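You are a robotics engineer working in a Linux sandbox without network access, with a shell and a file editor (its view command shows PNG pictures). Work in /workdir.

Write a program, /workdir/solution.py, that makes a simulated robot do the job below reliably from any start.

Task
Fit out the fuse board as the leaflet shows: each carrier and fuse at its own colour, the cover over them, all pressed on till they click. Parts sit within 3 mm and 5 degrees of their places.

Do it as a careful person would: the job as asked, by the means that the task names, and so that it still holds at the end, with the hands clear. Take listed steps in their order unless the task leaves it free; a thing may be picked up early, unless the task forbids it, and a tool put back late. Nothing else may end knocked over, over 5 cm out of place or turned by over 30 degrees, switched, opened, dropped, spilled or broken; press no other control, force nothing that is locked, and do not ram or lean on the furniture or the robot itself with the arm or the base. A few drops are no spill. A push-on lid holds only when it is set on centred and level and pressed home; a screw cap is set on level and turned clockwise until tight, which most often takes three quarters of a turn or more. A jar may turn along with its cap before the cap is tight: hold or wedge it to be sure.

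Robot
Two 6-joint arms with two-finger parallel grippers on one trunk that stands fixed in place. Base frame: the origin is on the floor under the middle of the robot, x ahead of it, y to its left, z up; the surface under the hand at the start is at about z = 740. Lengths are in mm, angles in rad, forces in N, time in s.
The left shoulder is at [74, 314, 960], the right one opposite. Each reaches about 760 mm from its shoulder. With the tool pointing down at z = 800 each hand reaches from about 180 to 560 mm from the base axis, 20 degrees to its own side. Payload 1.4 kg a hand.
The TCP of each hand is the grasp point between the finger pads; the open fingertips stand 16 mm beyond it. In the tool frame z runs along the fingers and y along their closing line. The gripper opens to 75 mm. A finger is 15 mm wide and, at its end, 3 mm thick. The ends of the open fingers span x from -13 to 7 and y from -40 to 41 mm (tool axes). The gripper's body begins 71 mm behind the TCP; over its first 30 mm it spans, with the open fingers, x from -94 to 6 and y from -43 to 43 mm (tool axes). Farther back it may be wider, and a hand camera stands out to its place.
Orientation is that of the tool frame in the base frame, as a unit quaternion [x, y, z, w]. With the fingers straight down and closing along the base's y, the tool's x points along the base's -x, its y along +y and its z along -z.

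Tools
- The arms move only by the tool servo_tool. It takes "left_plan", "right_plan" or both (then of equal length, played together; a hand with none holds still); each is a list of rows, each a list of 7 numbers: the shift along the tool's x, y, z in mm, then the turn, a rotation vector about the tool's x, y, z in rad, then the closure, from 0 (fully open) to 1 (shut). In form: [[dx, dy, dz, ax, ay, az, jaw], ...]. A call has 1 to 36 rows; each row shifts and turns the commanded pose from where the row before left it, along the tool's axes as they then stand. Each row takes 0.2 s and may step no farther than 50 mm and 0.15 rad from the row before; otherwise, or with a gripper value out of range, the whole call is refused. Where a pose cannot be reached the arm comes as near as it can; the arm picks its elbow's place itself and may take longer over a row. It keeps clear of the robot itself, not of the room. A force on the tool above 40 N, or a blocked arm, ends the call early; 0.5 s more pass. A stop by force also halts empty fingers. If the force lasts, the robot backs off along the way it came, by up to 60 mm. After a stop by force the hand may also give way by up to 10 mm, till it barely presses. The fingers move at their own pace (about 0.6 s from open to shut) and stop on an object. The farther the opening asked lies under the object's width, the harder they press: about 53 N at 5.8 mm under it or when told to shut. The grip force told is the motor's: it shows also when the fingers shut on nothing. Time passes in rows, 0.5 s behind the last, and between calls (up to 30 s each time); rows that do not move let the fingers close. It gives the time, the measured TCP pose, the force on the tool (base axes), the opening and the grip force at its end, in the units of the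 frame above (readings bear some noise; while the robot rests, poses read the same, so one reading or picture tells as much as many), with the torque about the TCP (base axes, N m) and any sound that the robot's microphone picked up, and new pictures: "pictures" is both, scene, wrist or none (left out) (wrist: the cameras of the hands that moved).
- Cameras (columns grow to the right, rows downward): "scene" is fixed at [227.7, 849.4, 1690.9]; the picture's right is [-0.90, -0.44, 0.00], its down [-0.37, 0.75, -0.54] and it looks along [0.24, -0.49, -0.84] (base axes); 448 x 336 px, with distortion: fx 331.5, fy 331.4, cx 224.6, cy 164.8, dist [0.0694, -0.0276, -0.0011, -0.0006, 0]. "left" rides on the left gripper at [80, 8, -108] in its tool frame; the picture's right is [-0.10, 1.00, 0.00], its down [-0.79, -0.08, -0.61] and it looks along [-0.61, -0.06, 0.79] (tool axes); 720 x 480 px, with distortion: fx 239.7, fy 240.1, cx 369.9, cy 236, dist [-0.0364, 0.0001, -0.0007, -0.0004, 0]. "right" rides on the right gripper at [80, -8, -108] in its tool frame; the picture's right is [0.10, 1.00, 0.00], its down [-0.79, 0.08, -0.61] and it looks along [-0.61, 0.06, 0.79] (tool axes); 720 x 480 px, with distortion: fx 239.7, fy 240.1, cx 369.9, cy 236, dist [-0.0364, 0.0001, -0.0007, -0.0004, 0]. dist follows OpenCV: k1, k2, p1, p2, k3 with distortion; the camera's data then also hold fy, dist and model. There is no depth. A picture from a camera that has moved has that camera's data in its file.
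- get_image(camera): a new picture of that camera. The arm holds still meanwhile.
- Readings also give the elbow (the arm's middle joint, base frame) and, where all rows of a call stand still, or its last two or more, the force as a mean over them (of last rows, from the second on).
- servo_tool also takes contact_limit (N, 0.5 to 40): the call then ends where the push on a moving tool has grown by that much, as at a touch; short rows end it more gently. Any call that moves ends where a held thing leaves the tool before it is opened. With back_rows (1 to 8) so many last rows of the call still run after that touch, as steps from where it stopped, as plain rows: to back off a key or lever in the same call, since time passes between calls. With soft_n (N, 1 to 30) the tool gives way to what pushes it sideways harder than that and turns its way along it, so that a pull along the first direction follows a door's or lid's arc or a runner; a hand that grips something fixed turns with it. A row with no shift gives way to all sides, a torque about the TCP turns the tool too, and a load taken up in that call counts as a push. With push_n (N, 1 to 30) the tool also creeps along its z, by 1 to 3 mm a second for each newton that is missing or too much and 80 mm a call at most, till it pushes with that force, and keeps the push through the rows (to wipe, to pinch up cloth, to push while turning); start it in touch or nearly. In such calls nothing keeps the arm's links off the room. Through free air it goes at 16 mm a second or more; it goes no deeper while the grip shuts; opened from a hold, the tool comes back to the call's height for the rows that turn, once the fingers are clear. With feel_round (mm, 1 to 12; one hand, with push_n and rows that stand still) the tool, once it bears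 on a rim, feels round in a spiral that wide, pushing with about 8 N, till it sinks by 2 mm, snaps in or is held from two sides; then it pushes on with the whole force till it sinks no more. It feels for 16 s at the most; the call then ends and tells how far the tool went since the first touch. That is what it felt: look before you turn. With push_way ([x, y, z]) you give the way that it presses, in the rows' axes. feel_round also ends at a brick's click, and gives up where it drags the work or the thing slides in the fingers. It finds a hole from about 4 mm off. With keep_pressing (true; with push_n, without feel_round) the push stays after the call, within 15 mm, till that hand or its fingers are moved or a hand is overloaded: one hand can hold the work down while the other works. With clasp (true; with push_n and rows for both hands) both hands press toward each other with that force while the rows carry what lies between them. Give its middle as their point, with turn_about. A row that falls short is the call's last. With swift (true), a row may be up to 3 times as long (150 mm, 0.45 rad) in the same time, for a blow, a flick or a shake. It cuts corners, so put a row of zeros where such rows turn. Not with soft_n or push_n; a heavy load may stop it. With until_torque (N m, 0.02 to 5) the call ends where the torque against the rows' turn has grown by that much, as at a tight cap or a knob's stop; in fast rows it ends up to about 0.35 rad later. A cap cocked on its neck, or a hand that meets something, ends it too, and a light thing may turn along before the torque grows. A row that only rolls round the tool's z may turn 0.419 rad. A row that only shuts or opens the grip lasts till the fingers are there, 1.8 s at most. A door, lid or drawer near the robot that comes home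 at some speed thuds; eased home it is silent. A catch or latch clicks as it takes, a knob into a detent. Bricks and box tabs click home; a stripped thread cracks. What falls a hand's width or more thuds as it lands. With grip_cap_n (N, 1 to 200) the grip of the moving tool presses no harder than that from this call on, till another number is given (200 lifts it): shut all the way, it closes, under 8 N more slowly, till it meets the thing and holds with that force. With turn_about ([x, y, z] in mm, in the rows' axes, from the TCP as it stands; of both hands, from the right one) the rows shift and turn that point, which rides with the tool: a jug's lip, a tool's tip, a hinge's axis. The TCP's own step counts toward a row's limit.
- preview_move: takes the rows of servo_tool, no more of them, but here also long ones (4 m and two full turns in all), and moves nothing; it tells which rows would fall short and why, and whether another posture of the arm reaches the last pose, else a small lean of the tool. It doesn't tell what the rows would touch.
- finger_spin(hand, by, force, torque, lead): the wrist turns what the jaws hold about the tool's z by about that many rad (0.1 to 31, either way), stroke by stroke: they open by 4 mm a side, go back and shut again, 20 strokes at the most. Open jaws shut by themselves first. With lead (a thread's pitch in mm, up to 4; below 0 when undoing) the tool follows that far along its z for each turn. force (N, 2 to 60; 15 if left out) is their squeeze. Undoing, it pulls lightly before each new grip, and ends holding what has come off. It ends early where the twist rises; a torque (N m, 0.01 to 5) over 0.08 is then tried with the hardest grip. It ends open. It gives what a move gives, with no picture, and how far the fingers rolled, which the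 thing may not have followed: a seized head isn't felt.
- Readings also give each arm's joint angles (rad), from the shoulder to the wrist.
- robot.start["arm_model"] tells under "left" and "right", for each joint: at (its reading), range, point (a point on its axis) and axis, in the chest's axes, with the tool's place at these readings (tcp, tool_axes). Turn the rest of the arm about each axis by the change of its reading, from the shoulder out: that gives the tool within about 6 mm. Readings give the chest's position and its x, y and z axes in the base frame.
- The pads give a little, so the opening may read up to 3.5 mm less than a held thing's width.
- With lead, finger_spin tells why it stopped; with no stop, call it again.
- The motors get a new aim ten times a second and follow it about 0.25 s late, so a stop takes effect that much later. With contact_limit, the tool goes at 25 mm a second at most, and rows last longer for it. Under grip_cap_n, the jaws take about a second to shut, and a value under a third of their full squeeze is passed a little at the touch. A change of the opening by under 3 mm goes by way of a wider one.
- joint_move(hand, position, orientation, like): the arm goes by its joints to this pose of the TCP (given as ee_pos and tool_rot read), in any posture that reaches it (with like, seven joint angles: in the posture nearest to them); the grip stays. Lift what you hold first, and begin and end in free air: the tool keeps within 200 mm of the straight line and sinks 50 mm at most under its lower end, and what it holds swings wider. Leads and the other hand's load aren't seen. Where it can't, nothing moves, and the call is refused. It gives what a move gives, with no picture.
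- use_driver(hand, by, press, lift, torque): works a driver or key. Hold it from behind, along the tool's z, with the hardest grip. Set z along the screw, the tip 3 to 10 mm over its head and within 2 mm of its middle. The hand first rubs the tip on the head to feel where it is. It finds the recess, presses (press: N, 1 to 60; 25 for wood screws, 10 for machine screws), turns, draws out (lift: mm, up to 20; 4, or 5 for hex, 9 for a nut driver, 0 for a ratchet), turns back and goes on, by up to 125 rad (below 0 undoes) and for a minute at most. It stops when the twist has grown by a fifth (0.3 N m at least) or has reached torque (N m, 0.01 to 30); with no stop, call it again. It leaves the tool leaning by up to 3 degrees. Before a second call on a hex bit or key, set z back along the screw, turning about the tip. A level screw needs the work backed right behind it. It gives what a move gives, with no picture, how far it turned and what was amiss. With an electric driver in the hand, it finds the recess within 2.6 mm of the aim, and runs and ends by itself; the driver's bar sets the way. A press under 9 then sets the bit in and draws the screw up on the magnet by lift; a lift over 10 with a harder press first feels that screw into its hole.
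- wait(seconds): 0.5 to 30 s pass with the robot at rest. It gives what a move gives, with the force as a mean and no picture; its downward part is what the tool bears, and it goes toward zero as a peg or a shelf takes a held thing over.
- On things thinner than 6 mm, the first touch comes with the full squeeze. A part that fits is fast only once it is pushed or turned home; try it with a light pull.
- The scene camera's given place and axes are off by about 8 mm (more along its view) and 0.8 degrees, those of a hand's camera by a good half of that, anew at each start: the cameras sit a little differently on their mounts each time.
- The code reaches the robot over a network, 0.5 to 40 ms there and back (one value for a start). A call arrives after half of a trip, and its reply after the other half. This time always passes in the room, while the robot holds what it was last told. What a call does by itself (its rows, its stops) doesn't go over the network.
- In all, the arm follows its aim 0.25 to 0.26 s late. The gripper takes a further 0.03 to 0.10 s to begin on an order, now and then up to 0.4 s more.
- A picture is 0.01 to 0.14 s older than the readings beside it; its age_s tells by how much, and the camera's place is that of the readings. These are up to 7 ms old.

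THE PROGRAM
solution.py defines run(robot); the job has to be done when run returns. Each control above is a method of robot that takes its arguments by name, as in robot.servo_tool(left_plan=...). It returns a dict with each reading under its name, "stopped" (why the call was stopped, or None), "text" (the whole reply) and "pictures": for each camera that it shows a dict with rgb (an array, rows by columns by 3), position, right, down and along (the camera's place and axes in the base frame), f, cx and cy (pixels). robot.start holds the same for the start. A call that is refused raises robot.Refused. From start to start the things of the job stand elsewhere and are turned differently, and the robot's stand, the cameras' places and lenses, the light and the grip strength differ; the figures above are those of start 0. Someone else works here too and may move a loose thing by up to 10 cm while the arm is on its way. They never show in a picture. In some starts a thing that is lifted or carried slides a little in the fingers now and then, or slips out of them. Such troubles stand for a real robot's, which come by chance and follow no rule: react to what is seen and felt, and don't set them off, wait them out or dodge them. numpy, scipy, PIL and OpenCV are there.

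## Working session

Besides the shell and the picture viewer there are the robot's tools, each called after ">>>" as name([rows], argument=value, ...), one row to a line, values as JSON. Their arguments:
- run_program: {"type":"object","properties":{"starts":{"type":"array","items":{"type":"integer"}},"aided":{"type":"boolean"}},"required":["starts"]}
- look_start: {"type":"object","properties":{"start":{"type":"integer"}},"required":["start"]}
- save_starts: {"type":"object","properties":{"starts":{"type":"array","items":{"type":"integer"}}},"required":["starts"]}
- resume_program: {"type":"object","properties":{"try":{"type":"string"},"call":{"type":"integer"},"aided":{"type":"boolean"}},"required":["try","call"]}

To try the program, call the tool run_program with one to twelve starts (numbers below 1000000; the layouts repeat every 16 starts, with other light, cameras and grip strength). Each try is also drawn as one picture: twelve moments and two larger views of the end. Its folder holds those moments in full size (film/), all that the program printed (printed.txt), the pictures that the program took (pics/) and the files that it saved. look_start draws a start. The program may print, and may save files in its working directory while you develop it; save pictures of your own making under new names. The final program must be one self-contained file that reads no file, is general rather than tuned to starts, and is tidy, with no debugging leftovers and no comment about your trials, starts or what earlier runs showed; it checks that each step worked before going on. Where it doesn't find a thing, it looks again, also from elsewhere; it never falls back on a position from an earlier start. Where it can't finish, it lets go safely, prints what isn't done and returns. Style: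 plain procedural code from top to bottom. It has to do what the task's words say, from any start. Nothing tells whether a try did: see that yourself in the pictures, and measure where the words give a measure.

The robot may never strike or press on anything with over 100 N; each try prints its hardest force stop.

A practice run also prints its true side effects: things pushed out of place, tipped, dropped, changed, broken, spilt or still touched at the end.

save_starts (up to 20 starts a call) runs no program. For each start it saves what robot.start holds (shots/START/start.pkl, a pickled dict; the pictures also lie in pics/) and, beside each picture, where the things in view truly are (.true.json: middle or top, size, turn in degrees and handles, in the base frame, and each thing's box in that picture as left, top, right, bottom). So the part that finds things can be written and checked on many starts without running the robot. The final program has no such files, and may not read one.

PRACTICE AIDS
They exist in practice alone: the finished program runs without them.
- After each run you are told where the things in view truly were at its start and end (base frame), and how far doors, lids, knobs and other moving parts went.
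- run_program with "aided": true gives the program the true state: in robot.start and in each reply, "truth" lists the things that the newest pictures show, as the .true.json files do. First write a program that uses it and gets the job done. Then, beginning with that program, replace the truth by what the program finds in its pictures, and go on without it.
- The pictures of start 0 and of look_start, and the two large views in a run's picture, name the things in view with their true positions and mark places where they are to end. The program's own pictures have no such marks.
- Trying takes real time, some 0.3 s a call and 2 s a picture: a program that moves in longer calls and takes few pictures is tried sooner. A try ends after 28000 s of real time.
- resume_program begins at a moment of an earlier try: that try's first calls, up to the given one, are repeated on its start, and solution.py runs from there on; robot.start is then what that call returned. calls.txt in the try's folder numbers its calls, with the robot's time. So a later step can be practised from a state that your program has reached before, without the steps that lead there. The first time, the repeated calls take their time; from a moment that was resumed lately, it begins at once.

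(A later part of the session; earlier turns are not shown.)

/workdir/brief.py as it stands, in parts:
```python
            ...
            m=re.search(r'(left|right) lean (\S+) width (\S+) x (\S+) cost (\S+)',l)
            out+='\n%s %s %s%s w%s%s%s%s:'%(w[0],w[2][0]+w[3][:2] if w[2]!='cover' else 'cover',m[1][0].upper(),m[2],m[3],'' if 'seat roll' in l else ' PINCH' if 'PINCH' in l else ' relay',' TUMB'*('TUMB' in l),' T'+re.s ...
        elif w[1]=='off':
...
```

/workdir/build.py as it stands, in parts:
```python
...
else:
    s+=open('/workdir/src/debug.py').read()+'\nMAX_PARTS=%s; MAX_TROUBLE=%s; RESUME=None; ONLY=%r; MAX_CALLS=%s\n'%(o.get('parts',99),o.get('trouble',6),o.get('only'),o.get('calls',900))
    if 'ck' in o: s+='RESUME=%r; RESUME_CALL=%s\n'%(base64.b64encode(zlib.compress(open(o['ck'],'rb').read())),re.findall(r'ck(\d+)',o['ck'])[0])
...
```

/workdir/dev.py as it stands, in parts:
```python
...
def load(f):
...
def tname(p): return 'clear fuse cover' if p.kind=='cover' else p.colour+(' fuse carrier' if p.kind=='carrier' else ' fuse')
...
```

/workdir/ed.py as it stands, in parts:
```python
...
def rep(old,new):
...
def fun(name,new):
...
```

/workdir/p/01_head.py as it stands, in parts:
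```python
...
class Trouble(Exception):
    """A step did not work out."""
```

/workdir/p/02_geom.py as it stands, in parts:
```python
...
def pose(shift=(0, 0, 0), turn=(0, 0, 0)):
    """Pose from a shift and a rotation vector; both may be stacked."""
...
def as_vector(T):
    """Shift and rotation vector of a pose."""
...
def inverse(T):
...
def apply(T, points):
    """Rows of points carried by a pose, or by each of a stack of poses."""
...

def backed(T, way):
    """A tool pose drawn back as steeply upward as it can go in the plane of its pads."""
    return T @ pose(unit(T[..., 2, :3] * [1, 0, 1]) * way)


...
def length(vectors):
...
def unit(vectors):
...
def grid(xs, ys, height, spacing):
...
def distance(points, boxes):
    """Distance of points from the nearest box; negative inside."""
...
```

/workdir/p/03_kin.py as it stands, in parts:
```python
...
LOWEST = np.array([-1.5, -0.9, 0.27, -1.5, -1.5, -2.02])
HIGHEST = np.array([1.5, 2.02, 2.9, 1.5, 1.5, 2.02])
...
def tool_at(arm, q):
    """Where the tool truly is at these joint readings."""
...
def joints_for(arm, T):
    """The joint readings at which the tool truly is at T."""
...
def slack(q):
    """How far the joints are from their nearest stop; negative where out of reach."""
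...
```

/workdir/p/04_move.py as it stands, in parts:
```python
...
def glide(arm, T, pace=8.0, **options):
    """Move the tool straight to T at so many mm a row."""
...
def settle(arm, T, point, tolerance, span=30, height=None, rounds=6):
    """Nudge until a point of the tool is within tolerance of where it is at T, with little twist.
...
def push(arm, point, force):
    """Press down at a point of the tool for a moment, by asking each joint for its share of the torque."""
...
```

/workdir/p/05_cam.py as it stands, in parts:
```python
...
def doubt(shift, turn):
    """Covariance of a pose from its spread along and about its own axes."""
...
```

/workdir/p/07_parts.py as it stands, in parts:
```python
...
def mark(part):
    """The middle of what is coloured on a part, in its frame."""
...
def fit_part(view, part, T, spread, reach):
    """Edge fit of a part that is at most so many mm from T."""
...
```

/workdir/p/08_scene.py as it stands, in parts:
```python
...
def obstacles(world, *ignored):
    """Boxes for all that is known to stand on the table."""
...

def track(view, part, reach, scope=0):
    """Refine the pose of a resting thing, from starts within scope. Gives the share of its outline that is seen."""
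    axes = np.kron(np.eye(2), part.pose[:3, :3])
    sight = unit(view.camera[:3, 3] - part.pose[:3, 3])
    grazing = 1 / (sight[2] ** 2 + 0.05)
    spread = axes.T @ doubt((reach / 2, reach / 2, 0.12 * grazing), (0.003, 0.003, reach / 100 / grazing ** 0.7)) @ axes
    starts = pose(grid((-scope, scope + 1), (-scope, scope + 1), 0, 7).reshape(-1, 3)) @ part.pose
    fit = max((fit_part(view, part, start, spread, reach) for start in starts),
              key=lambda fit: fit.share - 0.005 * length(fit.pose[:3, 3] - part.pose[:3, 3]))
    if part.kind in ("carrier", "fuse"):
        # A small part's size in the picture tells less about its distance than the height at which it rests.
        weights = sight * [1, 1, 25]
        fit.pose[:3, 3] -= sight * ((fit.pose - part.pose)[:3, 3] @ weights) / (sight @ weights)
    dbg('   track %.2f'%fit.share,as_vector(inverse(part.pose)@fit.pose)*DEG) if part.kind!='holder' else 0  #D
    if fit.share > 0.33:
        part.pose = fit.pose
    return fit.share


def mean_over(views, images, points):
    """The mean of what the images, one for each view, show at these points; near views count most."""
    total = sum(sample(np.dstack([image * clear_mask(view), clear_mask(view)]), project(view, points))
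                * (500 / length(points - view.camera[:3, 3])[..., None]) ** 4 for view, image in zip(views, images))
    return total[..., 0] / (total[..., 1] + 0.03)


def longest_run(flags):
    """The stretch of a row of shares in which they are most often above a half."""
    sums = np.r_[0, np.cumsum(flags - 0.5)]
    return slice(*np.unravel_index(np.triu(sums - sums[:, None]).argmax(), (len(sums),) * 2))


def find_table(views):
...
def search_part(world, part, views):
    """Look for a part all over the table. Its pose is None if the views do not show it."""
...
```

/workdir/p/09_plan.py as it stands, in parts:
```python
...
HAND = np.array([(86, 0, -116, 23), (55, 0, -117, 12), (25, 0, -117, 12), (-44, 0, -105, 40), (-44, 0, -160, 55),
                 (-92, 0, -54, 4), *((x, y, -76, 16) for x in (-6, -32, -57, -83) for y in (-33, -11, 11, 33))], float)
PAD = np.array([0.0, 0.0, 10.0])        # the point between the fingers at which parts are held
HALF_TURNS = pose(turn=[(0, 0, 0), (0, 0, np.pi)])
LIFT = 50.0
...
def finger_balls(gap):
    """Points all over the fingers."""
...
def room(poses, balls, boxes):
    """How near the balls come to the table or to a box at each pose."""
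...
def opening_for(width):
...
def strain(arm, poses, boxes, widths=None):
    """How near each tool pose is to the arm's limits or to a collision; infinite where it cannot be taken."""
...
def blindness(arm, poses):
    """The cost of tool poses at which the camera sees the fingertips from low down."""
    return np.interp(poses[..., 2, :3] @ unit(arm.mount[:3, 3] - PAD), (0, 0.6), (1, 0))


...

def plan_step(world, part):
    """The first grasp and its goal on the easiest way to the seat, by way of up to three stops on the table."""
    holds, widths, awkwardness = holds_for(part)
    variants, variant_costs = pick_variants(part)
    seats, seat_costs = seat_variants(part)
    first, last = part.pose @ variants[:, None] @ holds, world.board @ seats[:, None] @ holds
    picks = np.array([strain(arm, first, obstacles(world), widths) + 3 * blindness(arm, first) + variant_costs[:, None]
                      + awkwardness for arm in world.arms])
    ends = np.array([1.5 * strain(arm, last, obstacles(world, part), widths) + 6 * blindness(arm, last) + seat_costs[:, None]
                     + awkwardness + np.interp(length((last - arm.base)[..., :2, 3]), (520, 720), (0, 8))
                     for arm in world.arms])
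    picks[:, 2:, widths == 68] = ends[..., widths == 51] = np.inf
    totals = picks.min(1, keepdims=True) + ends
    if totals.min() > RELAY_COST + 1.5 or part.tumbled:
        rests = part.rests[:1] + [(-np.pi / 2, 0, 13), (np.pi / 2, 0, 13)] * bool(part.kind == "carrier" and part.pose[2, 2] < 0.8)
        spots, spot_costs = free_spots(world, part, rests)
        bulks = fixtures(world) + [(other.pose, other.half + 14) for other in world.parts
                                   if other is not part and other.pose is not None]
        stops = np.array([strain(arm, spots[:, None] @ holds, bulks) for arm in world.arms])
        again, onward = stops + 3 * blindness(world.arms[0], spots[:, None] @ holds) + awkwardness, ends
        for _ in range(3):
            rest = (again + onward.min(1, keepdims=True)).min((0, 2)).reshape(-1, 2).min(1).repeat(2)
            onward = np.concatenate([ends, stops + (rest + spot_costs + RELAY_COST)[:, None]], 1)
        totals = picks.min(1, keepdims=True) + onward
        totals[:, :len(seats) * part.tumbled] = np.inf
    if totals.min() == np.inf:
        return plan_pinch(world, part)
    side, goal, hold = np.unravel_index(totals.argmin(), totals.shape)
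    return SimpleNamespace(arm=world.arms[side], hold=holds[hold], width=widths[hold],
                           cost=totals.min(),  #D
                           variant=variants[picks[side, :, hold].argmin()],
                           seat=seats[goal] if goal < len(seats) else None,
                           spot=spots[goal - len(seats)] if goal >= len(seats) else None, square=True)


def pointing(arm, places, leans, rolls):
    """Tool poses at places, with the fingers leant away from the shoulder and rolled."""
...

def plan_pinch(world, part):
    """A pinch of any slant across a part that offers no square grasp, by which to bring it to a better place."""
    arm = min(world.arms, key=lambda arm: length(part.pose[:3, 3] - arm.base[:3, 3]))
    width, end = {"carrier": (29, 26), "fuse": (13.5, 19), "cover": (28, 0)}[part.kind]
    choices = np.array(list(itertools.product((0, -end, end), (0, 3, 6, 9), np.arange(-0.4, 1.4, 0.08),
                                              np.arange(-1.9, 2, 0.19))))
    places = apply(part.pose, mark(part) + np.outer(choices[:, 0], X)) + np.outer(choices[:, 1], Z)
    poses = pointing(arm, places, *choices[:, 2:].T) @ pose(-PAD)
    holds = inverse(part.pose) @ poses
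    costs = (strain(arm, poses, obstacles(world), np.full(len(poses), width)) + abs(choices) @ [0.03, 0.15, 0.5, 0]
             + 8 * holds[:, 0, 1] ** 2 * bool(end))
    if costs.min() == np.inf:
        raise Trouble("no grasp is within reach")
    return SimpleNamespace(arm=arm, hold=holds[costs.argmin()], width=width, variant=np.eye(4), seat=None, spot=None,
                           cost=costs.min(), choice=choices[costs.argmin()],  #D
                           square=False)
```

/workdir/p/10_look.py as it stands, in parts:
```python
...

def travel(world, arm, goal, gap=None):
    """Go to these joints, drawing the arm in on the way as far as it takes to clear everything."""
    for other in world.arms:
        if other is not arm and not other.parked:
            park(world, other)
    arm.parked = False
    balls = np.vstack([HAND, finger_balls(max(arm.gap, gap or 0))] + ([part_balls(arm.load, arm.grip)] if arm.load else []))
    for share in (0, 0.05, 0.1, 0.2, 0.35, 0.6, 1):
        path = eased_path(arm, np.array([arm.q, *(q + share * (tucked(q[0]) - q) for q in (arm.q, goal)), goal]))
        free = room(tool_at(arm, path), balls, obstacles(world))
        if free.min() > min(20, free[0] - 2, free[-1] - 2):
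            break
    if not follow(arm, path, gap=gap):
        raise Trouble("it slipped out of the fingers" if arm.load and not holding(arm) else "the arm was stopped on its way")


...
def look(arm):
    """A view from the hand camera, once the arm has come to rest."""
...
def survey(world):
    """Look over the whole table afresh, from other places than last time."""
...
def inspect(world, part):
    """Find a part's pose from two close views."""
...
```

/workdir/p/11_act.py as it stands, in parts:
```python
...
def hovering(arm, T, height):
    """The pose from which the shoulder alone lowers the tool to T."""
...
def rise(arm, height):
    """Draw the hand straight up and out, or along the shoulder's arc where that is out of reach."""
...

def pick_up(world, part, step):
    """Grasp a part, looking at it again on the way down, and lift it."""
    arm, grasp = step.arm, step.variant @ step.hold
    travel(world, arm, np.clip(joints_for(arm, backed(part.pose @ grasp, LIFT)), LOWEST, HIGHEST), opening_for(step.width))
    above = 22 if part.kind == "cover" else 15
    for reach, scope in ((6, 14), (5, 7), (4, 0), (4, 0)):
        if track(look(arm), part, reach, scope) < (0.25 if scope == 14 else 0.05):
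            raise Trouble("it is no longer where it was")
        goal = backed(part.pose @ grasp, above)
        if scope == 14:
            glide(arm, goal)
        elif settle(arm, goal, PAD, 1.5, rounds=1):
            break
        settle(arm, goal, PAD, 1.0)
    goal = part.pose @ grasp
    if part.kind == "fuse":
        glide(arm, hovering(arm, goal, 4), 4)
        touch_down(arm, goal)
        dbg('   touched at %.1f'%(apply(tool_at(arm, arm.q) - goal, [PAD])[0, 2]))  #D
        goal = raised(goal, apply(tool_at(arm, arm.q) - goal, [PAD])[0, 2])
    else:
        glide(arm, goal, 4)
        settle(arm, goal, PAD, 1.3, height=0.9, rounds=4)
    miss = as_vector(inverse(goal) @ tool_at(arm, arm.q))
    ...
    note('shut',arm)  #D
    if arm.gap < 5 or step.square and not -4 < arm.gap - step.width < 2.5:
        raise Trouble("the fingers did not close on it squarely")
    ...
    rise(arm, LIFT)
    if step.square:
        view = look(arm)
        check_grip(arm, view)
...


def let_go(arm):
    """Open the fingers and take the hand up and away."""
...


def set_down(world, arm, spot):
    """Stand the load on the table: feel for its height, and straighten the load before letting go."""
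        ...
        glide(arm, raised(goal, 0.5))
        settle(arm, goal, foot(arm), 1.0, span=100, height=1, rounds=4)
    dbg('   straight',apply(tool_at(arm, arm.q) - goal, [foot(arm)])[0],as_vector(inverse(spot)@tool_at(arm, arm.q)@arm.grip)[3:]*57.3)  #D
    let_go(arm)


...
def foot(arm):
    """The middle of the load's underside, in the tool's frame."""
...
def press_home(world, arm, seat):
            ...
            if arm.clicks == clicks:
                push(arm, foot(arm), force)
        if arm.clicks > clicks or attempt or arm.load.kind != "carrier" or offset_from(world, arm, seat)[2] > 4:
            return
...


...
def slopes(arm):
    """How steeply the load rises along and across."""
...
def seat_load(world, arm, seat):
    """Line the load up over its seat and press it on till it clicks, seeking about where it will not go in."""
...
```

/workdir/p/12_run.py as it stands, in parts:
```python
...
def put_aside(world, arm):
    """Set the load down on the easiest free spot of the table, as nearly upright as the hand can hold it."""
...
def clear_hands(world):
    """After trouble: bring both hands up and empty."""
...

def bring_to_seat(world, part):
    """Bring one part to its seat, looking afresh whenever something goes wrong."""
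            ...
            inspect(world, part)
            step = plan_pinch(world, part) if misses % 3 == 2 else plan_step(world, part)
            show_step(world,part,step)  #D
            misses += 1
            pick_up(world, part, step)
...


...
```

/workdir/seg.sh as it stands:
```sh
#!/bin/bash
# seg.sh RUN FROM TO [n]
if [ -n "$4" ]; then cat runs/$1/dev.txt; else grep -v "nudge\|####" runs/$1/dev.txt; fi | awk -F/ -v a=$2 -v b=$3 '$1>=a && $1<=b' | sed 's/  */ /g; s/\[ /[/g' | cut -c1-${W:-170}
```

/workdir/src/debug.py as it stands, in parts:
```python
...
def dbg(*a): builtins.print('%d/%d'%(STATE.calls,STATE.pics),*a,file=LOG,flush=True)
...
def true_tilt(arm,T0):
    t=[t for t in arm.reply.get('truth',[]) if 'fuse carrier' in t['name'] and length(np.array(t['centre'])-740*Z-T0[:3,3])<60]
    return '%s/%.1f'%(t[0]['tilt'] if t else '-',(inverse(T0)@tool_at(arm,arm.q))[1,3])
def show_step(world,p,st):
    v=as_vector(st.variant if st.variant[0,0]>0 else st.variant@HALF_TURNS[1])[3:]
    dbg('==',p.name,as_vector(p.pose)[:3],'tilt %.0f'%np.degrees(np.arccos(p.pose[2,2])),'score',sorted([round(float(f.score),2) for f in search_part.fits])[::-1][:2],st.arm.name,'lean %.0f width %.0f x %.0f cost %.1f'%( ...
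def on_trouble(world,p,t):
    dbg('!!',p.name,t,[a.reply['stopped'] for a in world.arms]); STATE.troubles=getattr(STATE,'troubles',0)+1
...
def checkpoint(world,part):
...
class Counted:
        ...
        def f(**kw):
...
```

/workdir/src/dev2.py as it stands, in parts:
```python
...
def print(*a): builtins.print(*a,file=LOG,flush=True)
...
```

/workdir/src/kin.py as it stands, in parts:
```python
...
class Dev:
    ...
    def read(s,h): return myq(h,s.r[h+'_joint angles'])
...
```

```bash
cd /workdir; R=$(ls -t runs | head -1); echo $R; W=220 ./seg.sh $R 0 999; ls runs/$R/pics | tr '\n' ' '; cat mont.py
```

```text
046_start131
141/2 [778.5 552.9 13. 1.5 0.5 0.4] [([768.0, 565.0, 753.0], -86.0, 90)] [649.5 190.4 0. 0. 0. 1.9]
141/2 [-24. 1.2 1.5] [0.3 1.5 0.7 -0.2 -0.1 1.5] 15.811081124488197
143/3 track 0.77 [0.3 -0.1 -4. -0. 1.3 -0. ]
146/5 track 0.77 [0.1 -0.3 -5.1 -0. 0.1 0. ]
151/7 down [-2.7 -6.3 1. 0.3 -0.2 -0. ] [-0.2 -3.3 -6.1] [([770.0, 566.0, 753.0], 137.0, 90)]
152/7 dragged pad [655. 508.3 0.6] F [4.3, 3.3, -3.7] gap 0.0 
152/7 [-9.8 -4.9 -23.3] [([770.0, 566.0, 753.0], -56.0, 90)]
155/10 [([770.0, 566.0, 753.0], -56.0, 90)]
157/11 [([770.0, 566.0, 753.0], -56.0, 90)]
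157/11 end real 664 cpu 8
167_right.json 167_right.png 171_left.json 171_left.png 173_left.json 173_left.png 176_left.json 176_left.png 178_left.json 178_left.png 179_left.json 179_left.png 182_left.json 182_left.png 184_left.json 184_left.png 186_left.json 186_left.png 187_left.json 187_left.png 189_left.json 189_left.png 191_left.json 191_left.png #!/usr/bin/env python3
# mont.py out cols scale [crop x0,y0,x1,y1|-] files...
import sys,cv2,numpy as np,os
out,cols,sc,crop=sys.argv[1],int(sys.argv[2]),float(sys.argv[3]),sys.argv[4]
ims=[]
for f in sys.argv[5:]:
    c=crop
    if '@' in f: f,c=f.split('@')
    im=cv2.imread(f)
    if c!='-':
        x0,y0,x1,y1=map(int,c.split(',')); im=im[y0:y1,x0:x1]
    im=cv2.resize(im,None,fx=sc,fy=sc,interpolation=cv2.INTER_CUBIC if sc>1 else cv2.INTER_AREA)
    cv2.putText(im,os.path.basename(f)[:-4],(4,14),0,0.5,(255,0,255),1)
    ims.append(im)
H=max(i.shape[0] for i in ims);W=max(i.shape[1] for i in ims)
ims=[cv2.copyMakeBorder(i,0,H-i.shape[0],0,W-i.shape[1],0) for i in ims]
while len(ims)%cols: ims.append(np.zeros_like(ims[0]))
cv2.imwrite(out,np.vstack([np.hstack(ims[i:i+cols]) for i in range(0,len(ims),cols)]))
```

```bash
cd /workdir; python3 t39.py 330 110 046_start131:1,2,3,5,6,7,10,11
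```

```text
(no output)
```

View /workdir/v/a.png

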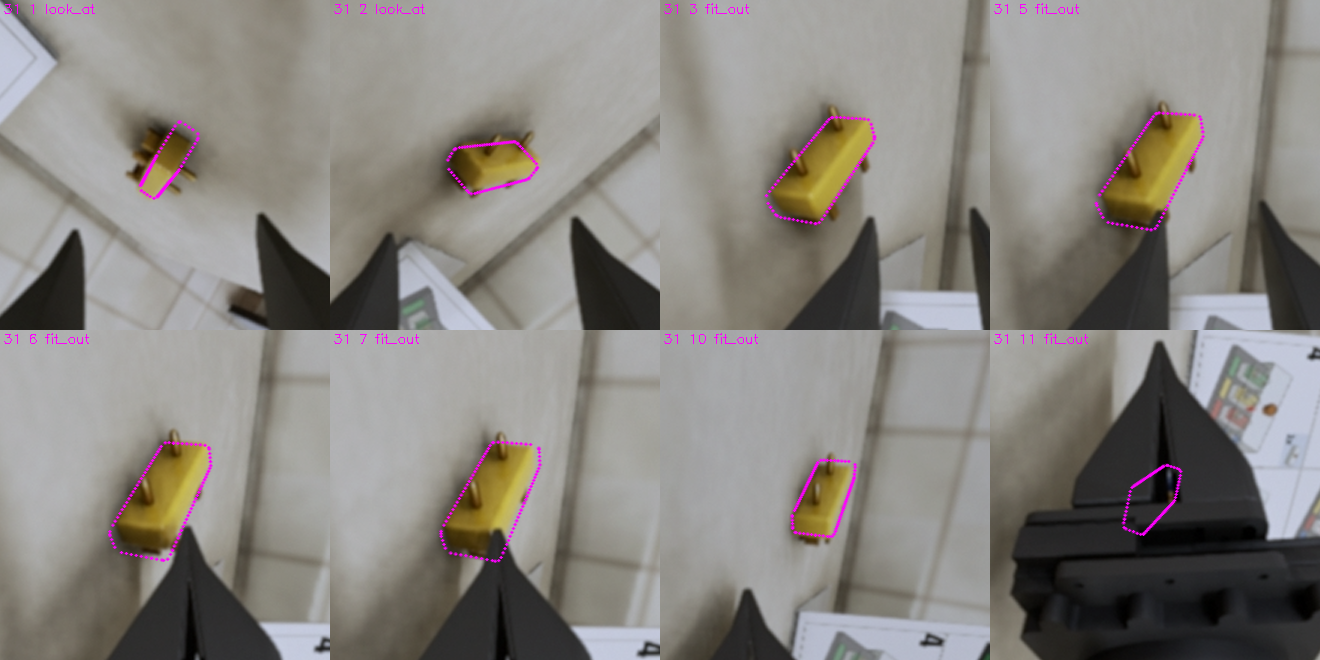

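```bash
cd /workdir; cat > e13.py <<'E'
from ed import *
fun('track','''
def track(view, part, reach, scope=0):
    """Refine the pose of a resting thing, from starts within scope. Gives the share of its outline that is seen."""
    axes = np.kron(np.eye(2), part.pose[:3, :3])
    sight = unit(view.camera[:3, 3] - part.pose[:3, 3])
    grazing, small = 1 / (sight[2] ** 2 + 0.05), part.kind in ("carrier", "fuse")
    spread = doubt((reach / 2, reach / 2, 0.12 * grazing + small * reach / 6), (0.003, 0.003, reach / 100 / grazing ** 0.5))
    starts = pose(grid((-scope, scope + 1), (-scope, scope + 1), 0, 7).reshape(-1, 3)) @ part.pose
    fit = max((fit_part(view, part, start, axes.T @ spread @ axes, reach) for start in starts),
              key=lambda fit: fit.share - 0.005 * length(fit.pose[:3, 3] - part.pose[:3, 3]))
    # A small part's size in the picture tells too little about its distance.
    fit.pose[:3, 3] -= small * sight * ((fit.pose - part.pose)[:3, 3] @ sight)
    dbg('   track %.2f'%fit.share,as_vector(inverse(part.pose)@fit.pose)*DEG) if part.kind!='holder' else 0  #D
    if fit.share > 0.33:
        part.pose = fit.pose
    return fit.share


def triangulate(part, views):
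    """Refine the pose of a part by where the lines of sight to it cross. False if a view does not show it."""
    expected, shares = part.pose[:3, 3].copy(), []
    for reach, scope in ((6, 14), (6, 0), (4, 0)):
        information, pull, shares = np.diag([0.03, 0.03, 0.16]), np.zeros(3), []
        for view in views:
            shares.append(track(view, part, reach, scope))
            sight = unit(view.camera[:3, 3] - part.pose[:3, 3])
            across = 5 * shares[-1] ** 2 * (np.eye(3) - np.outer(sight, sight))
            information, pull = information + across, pull + across @ (part.pose[:3, 3] - expected)
            part.pose[:3, 3] = expected + np.linalg.solve(information, pull) if scope or view is views[-1] else part.pose[:3, 3]
        dbg('   cross',part.pose[:3,3]-expected,np.round(shares,2).tolist())  #D
    return min(shares) > 0.2
''')
rep('''    travel(world, arm, np.clip(joints_for(arm, backed(part.pose @ grasp, LIFT)), LOWEST, HIGHEST), opening_for(step.width))
    above = 22 if part.kind == "cover" else 15
    for reach, scope in ((6, 14), (5, 7), (4, 0), (4, 0)):
        if track(look(arm), part, reach, scope) < (0.25 if scope == 14 else 0.05):
            raise Trouble("it is no longer where it was")
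        goal = backed(part.pose @ grasp, above)
        if scope == 14:
            glide(arm, goal)
        elif settle(arm, goal, PAD, 1.5, rounds=1):
            break
        settle(arm, goal, PAD, 1.0)
''','''    approach(world, arm, part, grasp, opening_for(step.width))
''')
rep('''def pick_up(world, part, step):
    """Grasp a part, looking at it again on the way down, and lift it."""''','''def approach(world, arm, part, grasp, gap):
    """Bring the hand to just over a grasp, looking at the part from both sides and again on the way down."""
    over = np.clip(joints_for(arm, backed(part.pose @ grasp, LIFT)), LOWEST, HIGHEST)
    swings = np.outer(np.linspace(0, 45, 7), np.eye(6)[0]) / length((part.pose - arm.base)[:2, 3])
    views = []
    for side in (1, -1):
        free = room(tool_at(arm, over + side * swings), np.r_[HAND, finger_balls(gap)], obstacles(world))
        travel(world, arm, over + side * swings[np.cumprod(free[1:] > min(free[0] - 2, 12)).sum()], gap, direct=bool(views))
        views.append(look(arm))
    if not triangulate(part, views):
        raise Trouble("it is no longer where it was")
    travel(world, arm, over, direct=True)
    above = 22 if part.kind == "cover" else 15
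    glide(arm, backed(part.pose @ grasp, above))
    for reach, scope in ((5, 7), (4, 0), (4, 0)):
        if track(look(arm), part, reach, scope) < 0.05:
            raise Trouble("it is no longer where it was")
        if settle(arm, backed(part.pose @ grasp, above), PAD, 1.5, rounds=1):
            break
        settle(arm, backed(part.pose @ grasp, above), PAD, 1.0)


def pick_up(world, part, step):
    """Grasp a part and lift it."""''')
rep('''def travel(world, arm, goal, gap=None):''','''def travel(world, arm, goal, gap=None, direct=False):''')
rep('''        if free.min() > min(20, free[0] - 2, free[-1] - 2):''','''        if direct or free.min() > min(20, free[0] - 2, free[-1] - 2):''')
rep('''        settle(arm, goal, foot(arm), 1.0, span=100, height=1, rounds=4)
''','''        settle(arm, goal, foot(arm), 1.0, span=100, height=1, rounds=4)
        push(arm, foot(arm), 1.5)
''')
rep("(0, 0.6), (1, 0))","(-0.15, 0, 0.6), (3, 1, 0))")
rep('''    picks[:, 2:, widths == 68] = ends[..., widths == 51] = np.inf
''','''    # The fingers can take a fuse in between its clips only from the sides and fairly upright.
    picks[:, 2:, widths == 68] = ends[..., (widths == 51) | (widths == 13.5) & (abs(holds[:, 2, 0] + 0.23) > 0.45)] = np.inf
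''')
rep("""    return '%s/%.1f'%(t[0]['tilt'] if t else '-',(inverse(T0)@tool_at(arm,arm.q))[1,3])""","""    return '%s/%d'%(t[0]['tilt'],t[0]['centre'][2]-740) if t else '-'""")
E
python3 e13.py; cat t68.py; python3 t68.py '045*' | tail -12; ./seg.sh 045_start121 171 232 | grep -v track | cut -c1-120
```

```text
import re,glob,numpy as np,sys
rows={}
for f in sorted(glob.glob('runs/%s/dev.txt'%sys.argv[1])):
    for l in open(f):
        w=l.split()
        if len(w)<2: continue
        if w[1]=='==': kind=w[3] if w[2]!='cover' else 'cover'; m=re.search(r'lean (\S+) width (\S+)',l); lean=int(m[1]); kind+=m[2]; first=True
        if w[1]=='off':
            m=re.findall(r'\[(.*?)\]',l); est=np.array(m[0].split(),float); true=np.array(m[1].split(),float)
        if w[1]=='landed' and first: first=False; rows.setdefault(kind,[]).append([lean,*(true-est[:3]),*est[:3],true[2]])
np.set_printoptions(suppress=True,precision=2)
for k,r in rows.items():
    r=np.array(r); r=r[abs(r[:,1])<5]; print(k,len(r),'mean',r.mean(0),'sd',r.std(0))
    if len(r)>5:
        c=r[:,1]+r[:,3]*np.tan(np.radians(34+r[:,0])); print('  along-sight removed',c.mean().round(2),c.std().round(2))
        if k.startswith('fuse'):
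            for t in (6.5,6,5.5,5): c=r[:,1]+(t-r[:,6])*np.tan(np.radians(34+r[:,0])); print('   touch',t,c.mean().round(2),c.std().round(2))
carrier26 15 mean [10.8   0.54  0.01 -1.63  0.12 -0.04 11.07  9.43] sd [13.72  0.89  0.49  1.52  0.75  0.51  4.17  3.67]
  along-sight removed -0.97 0.83
carrier68 5 mean [ 1.2   0.52 -0.36 -1.64  0.    0.62 11.74 10.1 ] sd [36.08  0.5   1.11  2.03  0.23  0.66  3.36  3.6 ]
fuse14 18 mean [ 7.67  0.23 -0.27 -0.09  0.28  0.07  6.26  6.17] sd [12.62  0.55  0.43  0.56  0.46  0.23  0.73  0.5 ]
  along-sight removed 0.03 0.65
   touch 6.5 0.38 0.6
   touch 6 -0.1 0.7
   touch 5.5 -0.58 0.82
   touch 5 -1.06 0.97
cover28 3 mean [24.   -0.3   0.27 -0.3   0.13 -0.73  4.93  4.63] sd [8.49 0.14 0.41 0.37 0.59 0.42 0.65 0.47]
171/56 == green carrier [495.5 467.3 29. ] tilt 0 score [0.79, 0.79] left lean 12 width 26 x 0 cost 0.6 seat roll 0 
180/58 at grasp [0. 0.1 -0.4 0.6 -0.5 0.2] pad [495.1 466.8 32.7] F [1.0, 0.5, -0.3] gap 44.1 
181/58 shut pad [495.5 467.2 32.7] F [-1.0, -0.6, 1.2] gap 25.3 
182/59 grip share 0.97 change [-1.2 -0.1 0. -0. -0. 0. ]
186/61 off seat [-0.4 0. 38.5 0. 0.1 0.1] true [-0.4 0.6 37.3] yaw 0 tilt 1 board 130 0.87 [-0.2 -0.6 -0.2]
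188/62 off seat [2. 0.7 22.8 -0. -0. 0.1] true [1.7 1.2 21.3] yaw 0 tilt 1 board 121 0.90 [-0.1 -0. -0.4]
191/63 off seat [4.5 0.5 21.3 -0.4 -0.4 0.1] true [4.6 1.2 20.3] yaw 0 tilt 0 board 122 0.89 [0.1 0.8 0.1]
193/64 off seat [4.2 1. 21.2 -0.1 -0.3 0.1] true [3.9 1.9 20.3] yaw 0 tilt 1 board 124 0.91 [0. 0.3 -0.2]
196/65 off seat [-0.2 -0.2 7.5 -0.7 2. -0.1] true [-0.4 0.6 6.3] yaw 0 tilt 2 board 104 0.91 [0.1 0.7 -0.1]
196/65 landed [-1. 0.3 -6.5] [0. 0. 0.] [-1.6 -0.7]
197/65 push 19 pad [333.3 146.1 49.4] F [-1.0, 1.0, 2.5] gap 25.3 
198/65 push 27 pad [333.1 145.5 49.4] F [-5.9, 3.4, 5.7] gap 25.3 
199/66 off seat [-0.3 -0.1 2.3 -0.9 2.4 -0.2] true [-0.4 0.6 1.3] yaw 0 tilt 2 board 102 0.92 [0.2 0.2 -0.2]
205/67 grip share 1.00 change [0.2 0.2 0. -0. -0. -0. ]
206/67 push 19 pad [334.5 144.8 53.2] F [-5.5, 2.7, 5.1] gap 24.9 
207/67 push 27 pad [334.2 144.6 53.1] F [-2.2, 1.3, 4.8] gap 24.9 
207/67 learn [0. 0. -0.]
209/68 off seat [-0.1 -0.4 3.1 1.1 2.5 -0.1] true [0.3 -0.3 8.3] yaw 0 tilt 2 board 114 0.82 [-1.5 1.7 4.8]
211/69 off seat [-0.7 -0.2 4.6 0.3 1.5 -0.1] true [-0.4 0.2 10.3] yaw 0 tilt 2 board 107 0.80 [-2.3 3.1 4.8]
217/69 REGAIN [-2. 1.3 3.2 -0.3 0.2 0.3]
219/70 off seat [3.7 1.7 30.3 -0. -3.1 0. ] true [3.8 1.7 29.3] yaw 0 tilt 3 board 127 0.89 [-3.3 1.8 0.1]
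221/71 off seat [1.3 1.2 17.5 -0.7 -1.5 0. ] true [1. 0.2 16.3] yaw 0 tilt 2 board 126 0.94 [-3.3 2. 0.4]
224/72 off seat [-1. 0.3 10.2 -1. -0.4 -0. ] true [-1.1 -0.5 9.3] yaw 0 tilt 1 board 107 0.89 [-3.2 2.1 0.2]
224/72 landed [-0.6 0.5 -3.8] [0. 0. 0.] [0.8 -1. ]
225/72 push 19 pad [328.4 149.8 56.6] F [-3.1, 1.9, 0.2] gap 24.9 
226/72 >> servo_tool snap
226/72 push 27 pad [328.4 149.5 52.4] F [-1.0, 1.2, 3.6] gap 24.9 snap 
226/72 seated
230/72 letgo 1/0.0 0/-0.1 0/-0.0 0/0.1
```

```bash
cd /workdir; cat > e14.py <<'E'
from ed import *
fun('plan_pinch','''
def plan_pinch(world, part):
    """A pinch of any slant across a part that offers no square grasp, by which to bring it to a better place."""
    arm = min(world.arms, key=lambda arm: length(part.pose[:3, 3] - arm.base[:3, 3]))
    ends = {"carrier": (0, -18, 18, -23, 23, -28, 28), "fuse": (0, -19, 19), "cover": (0,)}[part.kind]
    choices = np.array(list(itertools.product(ends, (0, 3, 6, 9), np.arange(-0.4, 1.4, 0.05), np.arange(-1.95, 2, 0.15))))
    places = apply(part.pose, mark(part) + np.outer(choices[:, 0], X)) + np.outer(choices[:, 1], Z)
    poses = pointing(arm, places, *choices[:, 2:].T) @ pose(-PAD)
    holds = inverse(part.pose) @ poses
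    closing = abs(holds[:, :3, 1])
    if part.kind == "carrier":
        widths, skew = 4 * np.round(closing[:, 1:] @ part.half[1:] / 2), 1 - closing[:, 1:].max(1)
    elif part.kind == "fuse":
        widths, skew = np.full(len(poses), 13.5), 1 - length(closing[:, 1:])
    else:
        widths, skew = np.full(len(poses), 28), 0
    costs = strain(arm, poses, obstacles(world), widths) + choices ** 2 @ [0.004, 0.02, 0.4, 0] + 40 * skew
    if costs.min() == np.inf:
        return None
    return SimpleNamespace(arm=arm, hold=holds[costs.argmin()], width=widths[costs.argmin()], variant=np.eye(4),
                           cost=costs.min(), choice=np.r_[choices[costs.argmin()],joints_for(arm,poses[costs.argmin()])[2],room(poses[costs.argmin()],HAND,[])],  #D
                           seat=None, spot=None, square=False)
''')
rep('''def let_go(arm):''','''def drag_nearer(world, part):
    """Press the shut fingertips on top of a part that offers no grasp, and draw it toward the shoulder."""
    arm = min(world.arms, key=lambda arm: length(part.pose[:3, 3] - arm.base[:3, 3]))
    choices = np.array(list(itertools.product(np.linspace(-0.75, 0.75, 7), np.arange(0, 1.4, 0.04), np.arange(-1.9, 2, 0.19))))
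    tops = apply(part.pose, np.outer(choices[:, 0], part.half * X)) + Z * (length(part.pose[2, :3] * part.half) + 3)
    poses = pointing(arm, tops, *choices[:, 1:].T) @ pose(-1.4 * PAD)
    q, free = joints_for(arm, poses), room(poses, HAND, obstacles(world))
    costs = np.where((slack(q) > 0.02) & (free > 3), 4 * abs(choices[:, 0]) + 2 / q[:, 2] + 20 / (abs(free) + 3), np.inf)
    if costs.min() == np.inf:
        raise Trouble("it is out of reach")
    hold = inverse(part.pose) @ poses[costs.argmin()]
    dbg('   DRAG',choices[costs.argmin()],q[costs.argmin()])  #D
    approach(world, arm, part, hold, 0)
    glide(arm, hovering(arm, part.pose @ hold, 5))
    touch_down(arm, part.pose @ hold)
    glide(arm, pose(80 * unit((arm.base - part.pose)[:3, 3] * [1, 1, 0])) @ tool_at(arm, arm.q), 5, press=3)
    rise(arm, LIFT)


def let_go(arm):''')
rep('''            show_step(world,part,step)  #D
''','''            if step is None:
                drag_nearer(world, part)
                continue
            show_step(world,part,step)  #D
''')
rep('''                push(arm, foot(arm), force)
''','''                raised_side = np.clip(slopes(arm) * 500, -20, 20) * [1, 0.4] * (arm.load.kind == "carrier")
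                push(arm, foot(arm) + arm.grip[:3, :2] @ raised_side, force)
''')
rep('''    """A tool pose drawn back as steeply upward as it can go in the plane of its pads."""
    return T @ pose(unit(T[..., 2, :3] * [1, 0, 1]) * way)''','''    """A tool pose drawn back as steeply upward as it can go, which for open fingers is in the plane of their pads."""
    return T @ pose(unit(T[..., 2, :3] * [1, shut, 1]) * way)''')
rep('def backed(T, way):','def backed(T, way, shut=False):')
fun('approach','''
def approach(world, arm, part, grasp, gap):
    """Bring the hand to just over a grasp, looking at the part from both sides and again on the way down."""
    over = np.clip(joints_for(arm, backed(part.pose @ grasp, LIFT, gap == 0)), LOWEST, HIGHEST)
    swings = np.outer(np.linspace(0, 45, 7), np.eye(6)[0]) / length((part.pose - arm.base)[:2, 3])
    views = []
    for side in (1, -1):
        free = room(tool_at(arm, over + side * swings), np.r_[HAND, finger_balls(gap)], obstacles(world))
        travel(world, arm, over + side * swings[np.cumprod(free[1:] > min(free[0] - 2, 12)).sum()], gap, direct=bool(views))
        views.append(look(arm))
    if not triangulate(part, views):
        raise Trouble("it is no longer where it was")
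    travel(world, arm, over, direct=True)
    above = inverse(part.pose) @ backed(part.pose @ grasp, 22 if part.kind == "cover" else 15, gap == 0)
    glide(arm, part.pose @ above)
    for reach, scope in ((5, 7), (4, 0), (4, 0)):
        if track(look(arm), part, reach, scope) < 0.05:
            raise Trouble("it is no longer where it was")
        if settle(arm, part.pose @ above, PAD, 1.5, rounds=1):
            break
        settle(arm, part.pose @ above, PAD, 1.0)
''')
E
python3 e14.py; cat > src/x_drag.py <<'E'

def tru(arm,p): return [(t['centre'],t['yaw'],t['tilt']) for t in arm.reply.get('truth',[]) if t['name']==tname(p)]
def fit_out(world,kind):
    part=world.parts[1]; inspect(world,part); arm=world.arms[0]
    st=plan_step(world,part); dbg(as_vector(part.pose),tru(arm,part),st and st.choice)
    drag_nearer(world,part); look(arm); dbg(tru(arm,part))
    raise KeyboardInterrupt
_td=touch_down
def touch_down(arm,T):
    _td(arm,T); look(arm); dbg('down',(tool_at(arm,arm.q)-T)[:3,3],tru(arm,STATE.world.parts[1]))
E
python3 build.py ck=runs/045_start131/ck136.pkl exp=src/x_drag.py
```

```text
1827 lines
```

>>> resume_program(try="045_start131", call=136, aided=true)

```text
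start 131: the program ran to its end; ended at 349 s after 15 calls; force stops 0; side effects: none; picture: runs/047_start131/film.png
truly, at the start (base frame, mm): slate fuse board middle [651.0, 199.0, 758.0], turned 106.0 degrees; green fuse carrier middle [454.0, 439.0, 769.0], turned -104.0 degrees; green fuse middle [449.0, 14.0, 747.0], turned -170.0 degrees; yellow fuse carrier middle [747.0, 580.0, 761.0], turned 105.0 degrees; yellow fuse middle [425.0, -143.0, 747.0], turned -16.0 degrees; red fuse carrier middle [440.0, 381.0, 769.0], turned -104.0 degrees; red fuse middle [444.0, 100.0, 747.0], turned -78.0 degrees; blue fuse carrier middle [666.0, 383.0, 761.0], turned 70.0 degrees; blue fuse middle [515.0, -103.0, 757.0], turned -90.0 degrees; clear fuse cover middle [685.0, -175.0, 783.0], turned 29.0 degrees; carrier holder middle [462.0, 468.0, 751.0], turned -104.0 degrees
truly, at the end (base frame, mm): slate fuse board middle [651.0, 199.0, 758.0], turned 106.0 degrees; green fuse carrier middle [665.0, 119.0, 784.0], turned -74.0 degrees; green fuse middle [449.0, 14.0, 747.0], turned -170.0 degrees; yellow fuse carrier middle [768.0, 565.0, 753.0], turned -86.0 degrees; yellow fuse middle [425.0, -143.0, 747.0], turned -16.0 degrees; red fuse carrier middle [440.0, 381.0, 769.0], turned -104.0 degrees; red fuse middle [444.0, 100.0, 747.0], turned -78.0 degrees; blue fuse carrier middle [666.0, 383.0, 761.0], turned 70.0 degrees; blue fuse middle [515.0, -103.0, 757.0], turned -90.0 degrees; clear fuse cover middle [685.0, -175.0, 783.0], turned 29.0 degrees; carrier holder middle [462.0, 468.0, 751.0], turned -104.0 degrees
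Giving up: a pose is out of reach. Not seated: yellow carrier, red carrier, blue carrier, green fuse, yellow fuse, red fuse, blue fuse, cover
```

```bash
cd /workdir; R=$(ls -t runs | head -1); echo $R; W=220 ./seg.sh $R 0 999; python3 t39.py 280 90 $R:3,4,5,6,7
```

```text
047_start131
141/2 [776.4 556.5 13. 1.5 0.5 0.4] [([768.0, 565.0, 753.0], -86.0, 90)] None
141/2 DRAG [-0.5 1.2 1.5] [0.3 1.6 0.6 -0.2 -0.1 1.5]
145/4 track 0.78 [5.1 -0.7 -4.5 0. 0.2 -0. ]
145/4 track 0.74 [-2. 1.5 6.5 0. -0.1 -0. ]
145/4 cross [13.7 1.9 -7.6] [0.78, 0.74]
145/4 track 0.83 [0.2 -0.7 -0.7 -0. 0.3 -0. ]
145/4 track 0.57 [-1.2 -0. 2. 0. 0.4 -0. ]
145/4 cross [12.2 2. -7.3] [0.83, 0.57]
145/4 track 0.83 [0.5 -0.3 -0.7 0. -0.2 0. ]
145/4 track 0.65 [-1.1 0.2 2.3 0. -0. -0. ]
145/4 cross [12.6 1.8 -7.6] [0.83, 0.65]
150/4 letgo - - - -
151/4 end real 98 cpu 5
```

View /workdir/v/a.png

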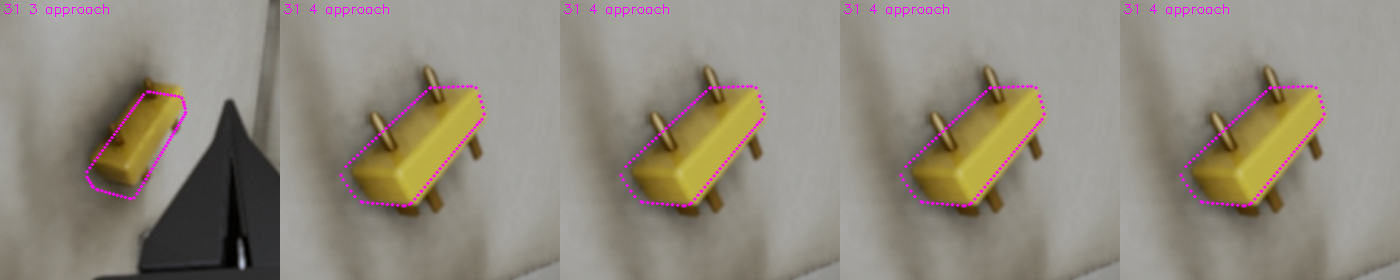

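```bash
cd /workdir; cat > e15.py <<'E'
from ed import *
fun('drag_nearer','''
def drag_nearer(part, step):
    """Press the shut fingertips on top of a part and draw it toward the shoulder."""
    arm, goal = step.arm, part.pose @ step.grasp
    glide(arm, hovering(arm, goal, 5))
    touch_down(arm, goal)
    glide(arm, pose(80 * unit((arm.base - goal)[:3, 3] * [1, 1, 0])) @ tool_at(arm, arm.q), 5, press=3)
    rise(arm, LIFT)
''')
fun('approach','''
def hover_over(world, part, step):
    """Bring the hand over a part and look at it from both sides. False if the grasp then proves out of reach."""
    arm, height = step.arm, part.pose[2, 3]
    over = np.clip(joints_for(arm, backed(part.pose @ step.grasp, LIFT, step.gap == 0)), LOWEST, HIGHEST)
    swings = np.outer(np.linspace(0, 45, 7), np.eye(6)[0]) / length((part.pose - arm.base)[:2, 3])
    views = []
    for side in (1, -1):
        free = room(tool_at(arm, over + side * swings), np.r_[HAND, finger_balls(step.gap)], obstacles(world))
        aside = side * swings[np.cumprod(free[1:] > min(free[0] - 2, 12)).sum()]
        travel(world, arm, over + aside, step.gap, direct=bool(views))
        views.append(look(arm))
    if not triangulate(part, views):
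        raise Trouble("it is no longer where it was")
    if slack(joints_for(arm, part.pose @ step.grasp)) < -0.015:
        dbg('   REPLAN')  #D
        part.pose[2, 3] = height
        return False
    travel(world, arm, over, direct=True)
    return True


def line_up(part, step):
    """Lower the hand to just over its grasp, checking by eye till it is there."""
    arm = step.arm
    above = inverse(part.pose) @ backed(part.pose @ step.grasp, 22 if part.kind == "cover" else 15, step.gap == 0)
    glide(arm, part.pose @ above)
    for reach, scope in ((5, 7), (4, 0), (4, 0)):
        if track(look(arm), part, reach, scope) < 0.05:
            raise Trouble("it is no longer where it was")
        if settle(arm, part.pose @ above, PAD, 1.5, rounds=1):
            break
        settle(arm, part.pose @ above, PAD, 1.0)
''')
rep('''def pick_up(world, part, step):''','def pick_up(part, step):')
rep('''    arm, grasp = step.arm, step.variant @ step.hold
    approach(world, arm, part, grasp, opening_for(step.width))
    goal = part.pose @ grasp
''','''    arm, goal, square = step.arm, part.pose @ step.grasp, step.kind != "pinch"
''')
rep("    if arm.gap < 5 or step.square and","    if arm.gap < 5 or square and")
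rep('''    if step.square:
        view = look(arm)''','''    if square:
        view = look(arm)''')
rep('''    return SimpleNamespace(arm=world.arms[side], hold=holds[hold], width=widths[hold],
                           cost=totals.min(),  #D
                           variant=variants[picks[side, :, hold].argmin()],
                           seat=seats[goal] if goal < len(seats) else None,
                           spot=spots[goal - len(seats)] if goal >= len(seats) else None, square=True)
''','''    kind, target = ("seat", seats[goal]) if goal < len(seats) else ("relay", spots[goal - len(seats)])
    new_step.info=totals.min(),''  #D
    return new_step(kind, world.arms[side], holds[hold], widths[hold], variants[picks[side, :, hold].argmin()], target)
''')
rep('''def plan_step(world, part):''','''def new_step(kind, arm, hold, width, variant=np.eye(4), target=None):
    """One handling of a part: the tool goes to grasp in the part's frame, and once shut it is at hold."""
    return SimpleNamespace(kind=kind, arm=arm, grasp=variant @ hold, hold=hold, target=target, width=width,
                           gap=0 if kind == "drag" else opening_for(width))


def plan_step(world, part):''')
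rep('''    if costs.min() == np.inf:
        return None
    return SimpleNamespace(arm=arm, hold=holds[costs.argmin()], width=widths[costs.argmin()], variant=np.eye(4),
                           cost=costs.min(), choice=np.r_[choices[costs.argmin()],joints_for(arm,poses[costs.argmin()])[2],room(poses[costs.argmin()],HAND,[])],  #D
                           seat=None, spot=None, square=False)
''','''    if costs.min() == np.inf:
        return plan_drag(world, arm, part)
    new_step.info=costs.min(),np.round([*choices[costs.argmin()],joints_for(arm,poses[costs.argmin()])[2],room(poses[costs.argmin()],HAND,[]),np.degrees(np.arcsin(poses[costs.argmin(),2,1]))],2).tolist()  #D
    return new_step("pinch", arm, holds[costs.argmin()], widths[costs.argmin()])


def plan_drag(world, arm, part):
    """Where to press on a part that cannot be pinched, in order to drag it."""
    choices = np.array(list(itertools.product(np.linspace(-0.8, 0.8, 11), np.arange(0, 1.4, 0.04), np.arange(-1.9, 2, 0.19))))
    tops = apply(part.pose, np.outer(choices[:, 0], part.half * X)) + Z * (length(part.pose[2, :3] * part.half) + 3)
    poses = pointing(arm, tops, *choices[:, 1:].T) @ pose(-1.4 * PAD)
    q, free = joints_for(arm, poses), room(poses, HAND, obstacles(world))
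    usable = (slack(q) > 0.02) & (free > 3) & (room(poses, finger_balls(0), obstacles(world)) > -4)
    if not usable.any():
        raise Trouble("it is out of reach")
    costs = np.where(usable, 4 * abs(choices[:, 0]) + 2 / q[:, 2] + 20 / (abs(free) + 3), np.inf)
    new_step.info=costs.min(),np.round([*choices[costs.argmin()],q[costs.argmin(),2],free[costs.argmin()]],2).tolist()  #D
    return new_step("drag", arm, inverse(part.pose) @ poses[costs.argmin()], 0)
''')
fun('bring_to_seat','''
def reach_for(world, part, planner):
    """Plan what to do with a part and line the hand up for it."""
    inspect(world, part)
    for _ in range(3):
        step = planner(world, part)
        show_step(world,part,step)  #D
        if hover_over(world, part, step):
            line_up(part, step)
            return step
    raise Trouble("it is out of reach")


def bring_to_seat(world, part):
    """Bring one part to its seat, looking afresh whenever something goes wrong."""
    misses = 0
    for _ in range(10):
        try:
            if world.troubled:
                clear_hands(world)
                survey(world)
            world.troubled = False
            checkpoint(world,part)  #D
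            misses += 1
            step = reach_for(world, part, plan_step if misses % 3 else plan_pinch)
            if step.kind == "drag":
                drag_nearer(part, step)
            else:
                pick_up(part, step)
            misses = 0
            if step.kind == "seat":
                seat_load(world, step.arm, step.target)
            elif step.kind == "relay":
                set_down(world, step.arm, step.target)
            elif step.kind == "pinch":
                put_aside(world, step.arm)
        except Trouble as trouble:
            print(f"{part.name}: {trouble}; looking again")
            on_trouble(world,part,trouble)  #D
            world.troubled = True
        if part.seated:
            return
''')
s=open('src/debug.py').read(); a=s.index('def show_step'); b=s.index('def on_trouble')
open('src/debug.py','w').write(s[:a]+'''def show_step(world,p,st):
    V=st.grasp@inverse(st.hold); v=as_vector(V if V[0,0]>0 else V@HALF_TURNS[1])[3:]
    dbg('==',p.name,as_vector(p.pose)[:3],'tilt %.0f'%np.degrees(np.arccos(p.pose[2,2])),'score',sorted([round(float(f.score),2) for f in search_part.fits])[::-1][:1],st.arm.name,'lean %.0f width %.0f x %.0f cost %.1f'%(np.degrees(np.arcsin(-st.hold[2,0])),st.width,apply(st.hold,[PAD])[0,0],new_step.info[0]),v if length(v)>.01 else '','seat roll %.0f'%np.degrees(np.arccos(st.target[2,2])) if st.kind=='seat' else st.target[:3,3] if st.kind=='relay' else st.kind.upper(),new_step.info[1],'TUMBLED'*p.tumbled,'Q',np.round(joints_for(st.arm,p.pose@st.grasp),2).tolist())
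'''+s[b:])
E
python3 e15.py; sed -i "s/    drag_nearer(world,part); look/    drag_nearer(part,reach_for(world,part,plan_step)); look/; s/; inspect(world,part); arm/; arm/; /st=plan_step/d" src/x_drag.py; sed -i "s/' PINCH' if 'PINCH' in l else/' PINCH' if 'PINCH' in l else ' DRAG' if 'DRAG' in l else/" brief.py; python3 build.py ck=runs/045_start131/ck136.pkl exp=src/x_drag.py
```

```text
1853 lines
```

>>> resume_program(try="045_start131", call=136, aided=true)

```text
start 131: the program ran to its end; ended at 377 s after 25 calls; force stops 0; side effects: none; picture: runs/048_start131/film.png
truly, at the start (base frame, mm): slate fuse board middle [651.0, 199.0, 758.0], turned 106.0 degrees; green fuse carrier middle [454.0, 439.0, 769.0], turned -104.0 degrees; green fuse middle [449.0, 14.0, 747.0], turned -170.0 degrees; yellow fuse carrier middle [747.0, 580.0, 761.0], turned 105.0 degrees; yellow fuse middle [425.0, -143.0, 747.0], turned -16.0 degrees; red fuse carrier middle [440.0, 381.0, 769.0], turned -104.0 degrees; red fuse middle [444.0, 100.0, 747.0], turned -78.0 degrees; blue fuse carrier middle [666.0, 383.0, 761.0], turned 70.0 degrees; blue fuse middle [515.0, -103.0, 757.0], turned -90.0 degrees; clear fuse cover middle [685.0, -175.0, 783.0], turned 29.0 degrees; carrier holder middle [462.0, 468.0, 751.0], turned -104.0 degrees
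truly, at the end (base frame, mm): slate fuse board middle [651.0, 199.0, 758.0], turned 106.0 degrees; green fuse carrier middle [665.0, 119.0, 784.0], turned -74.0 degrees; green fuse middle [449.0, 14.0, 747.0], turned -170.0 degrees; yellow fuse carrier middle [768.0, 565.0, 753.0], turned -56.0 degrees; yellow fuse middle [425.0, -143.0, 747.0], turned -16.0 degrees; red fuse carrier middle [440.0, 381.0, 769.0], turned -104.0 degrees; red fuse middle [444.0, 100.0, 747.0], turned -78.0 degrees; blue fuse carrier middle [666.0, 383.0, 761.0], turned 70.0 degrees; blue fuse middle [515.0, -103.0, 757.0], turned -90.0 degrees; clear fuse cover middle [685.0, -175.0, 783.0], turned 29.0 degrees; carrier holder middle [462.0, 468.0, 751.0], turned -104.0 degrees; leaflet middle [875.0, 266.0, 873.0], turned -93.0 degrees
```

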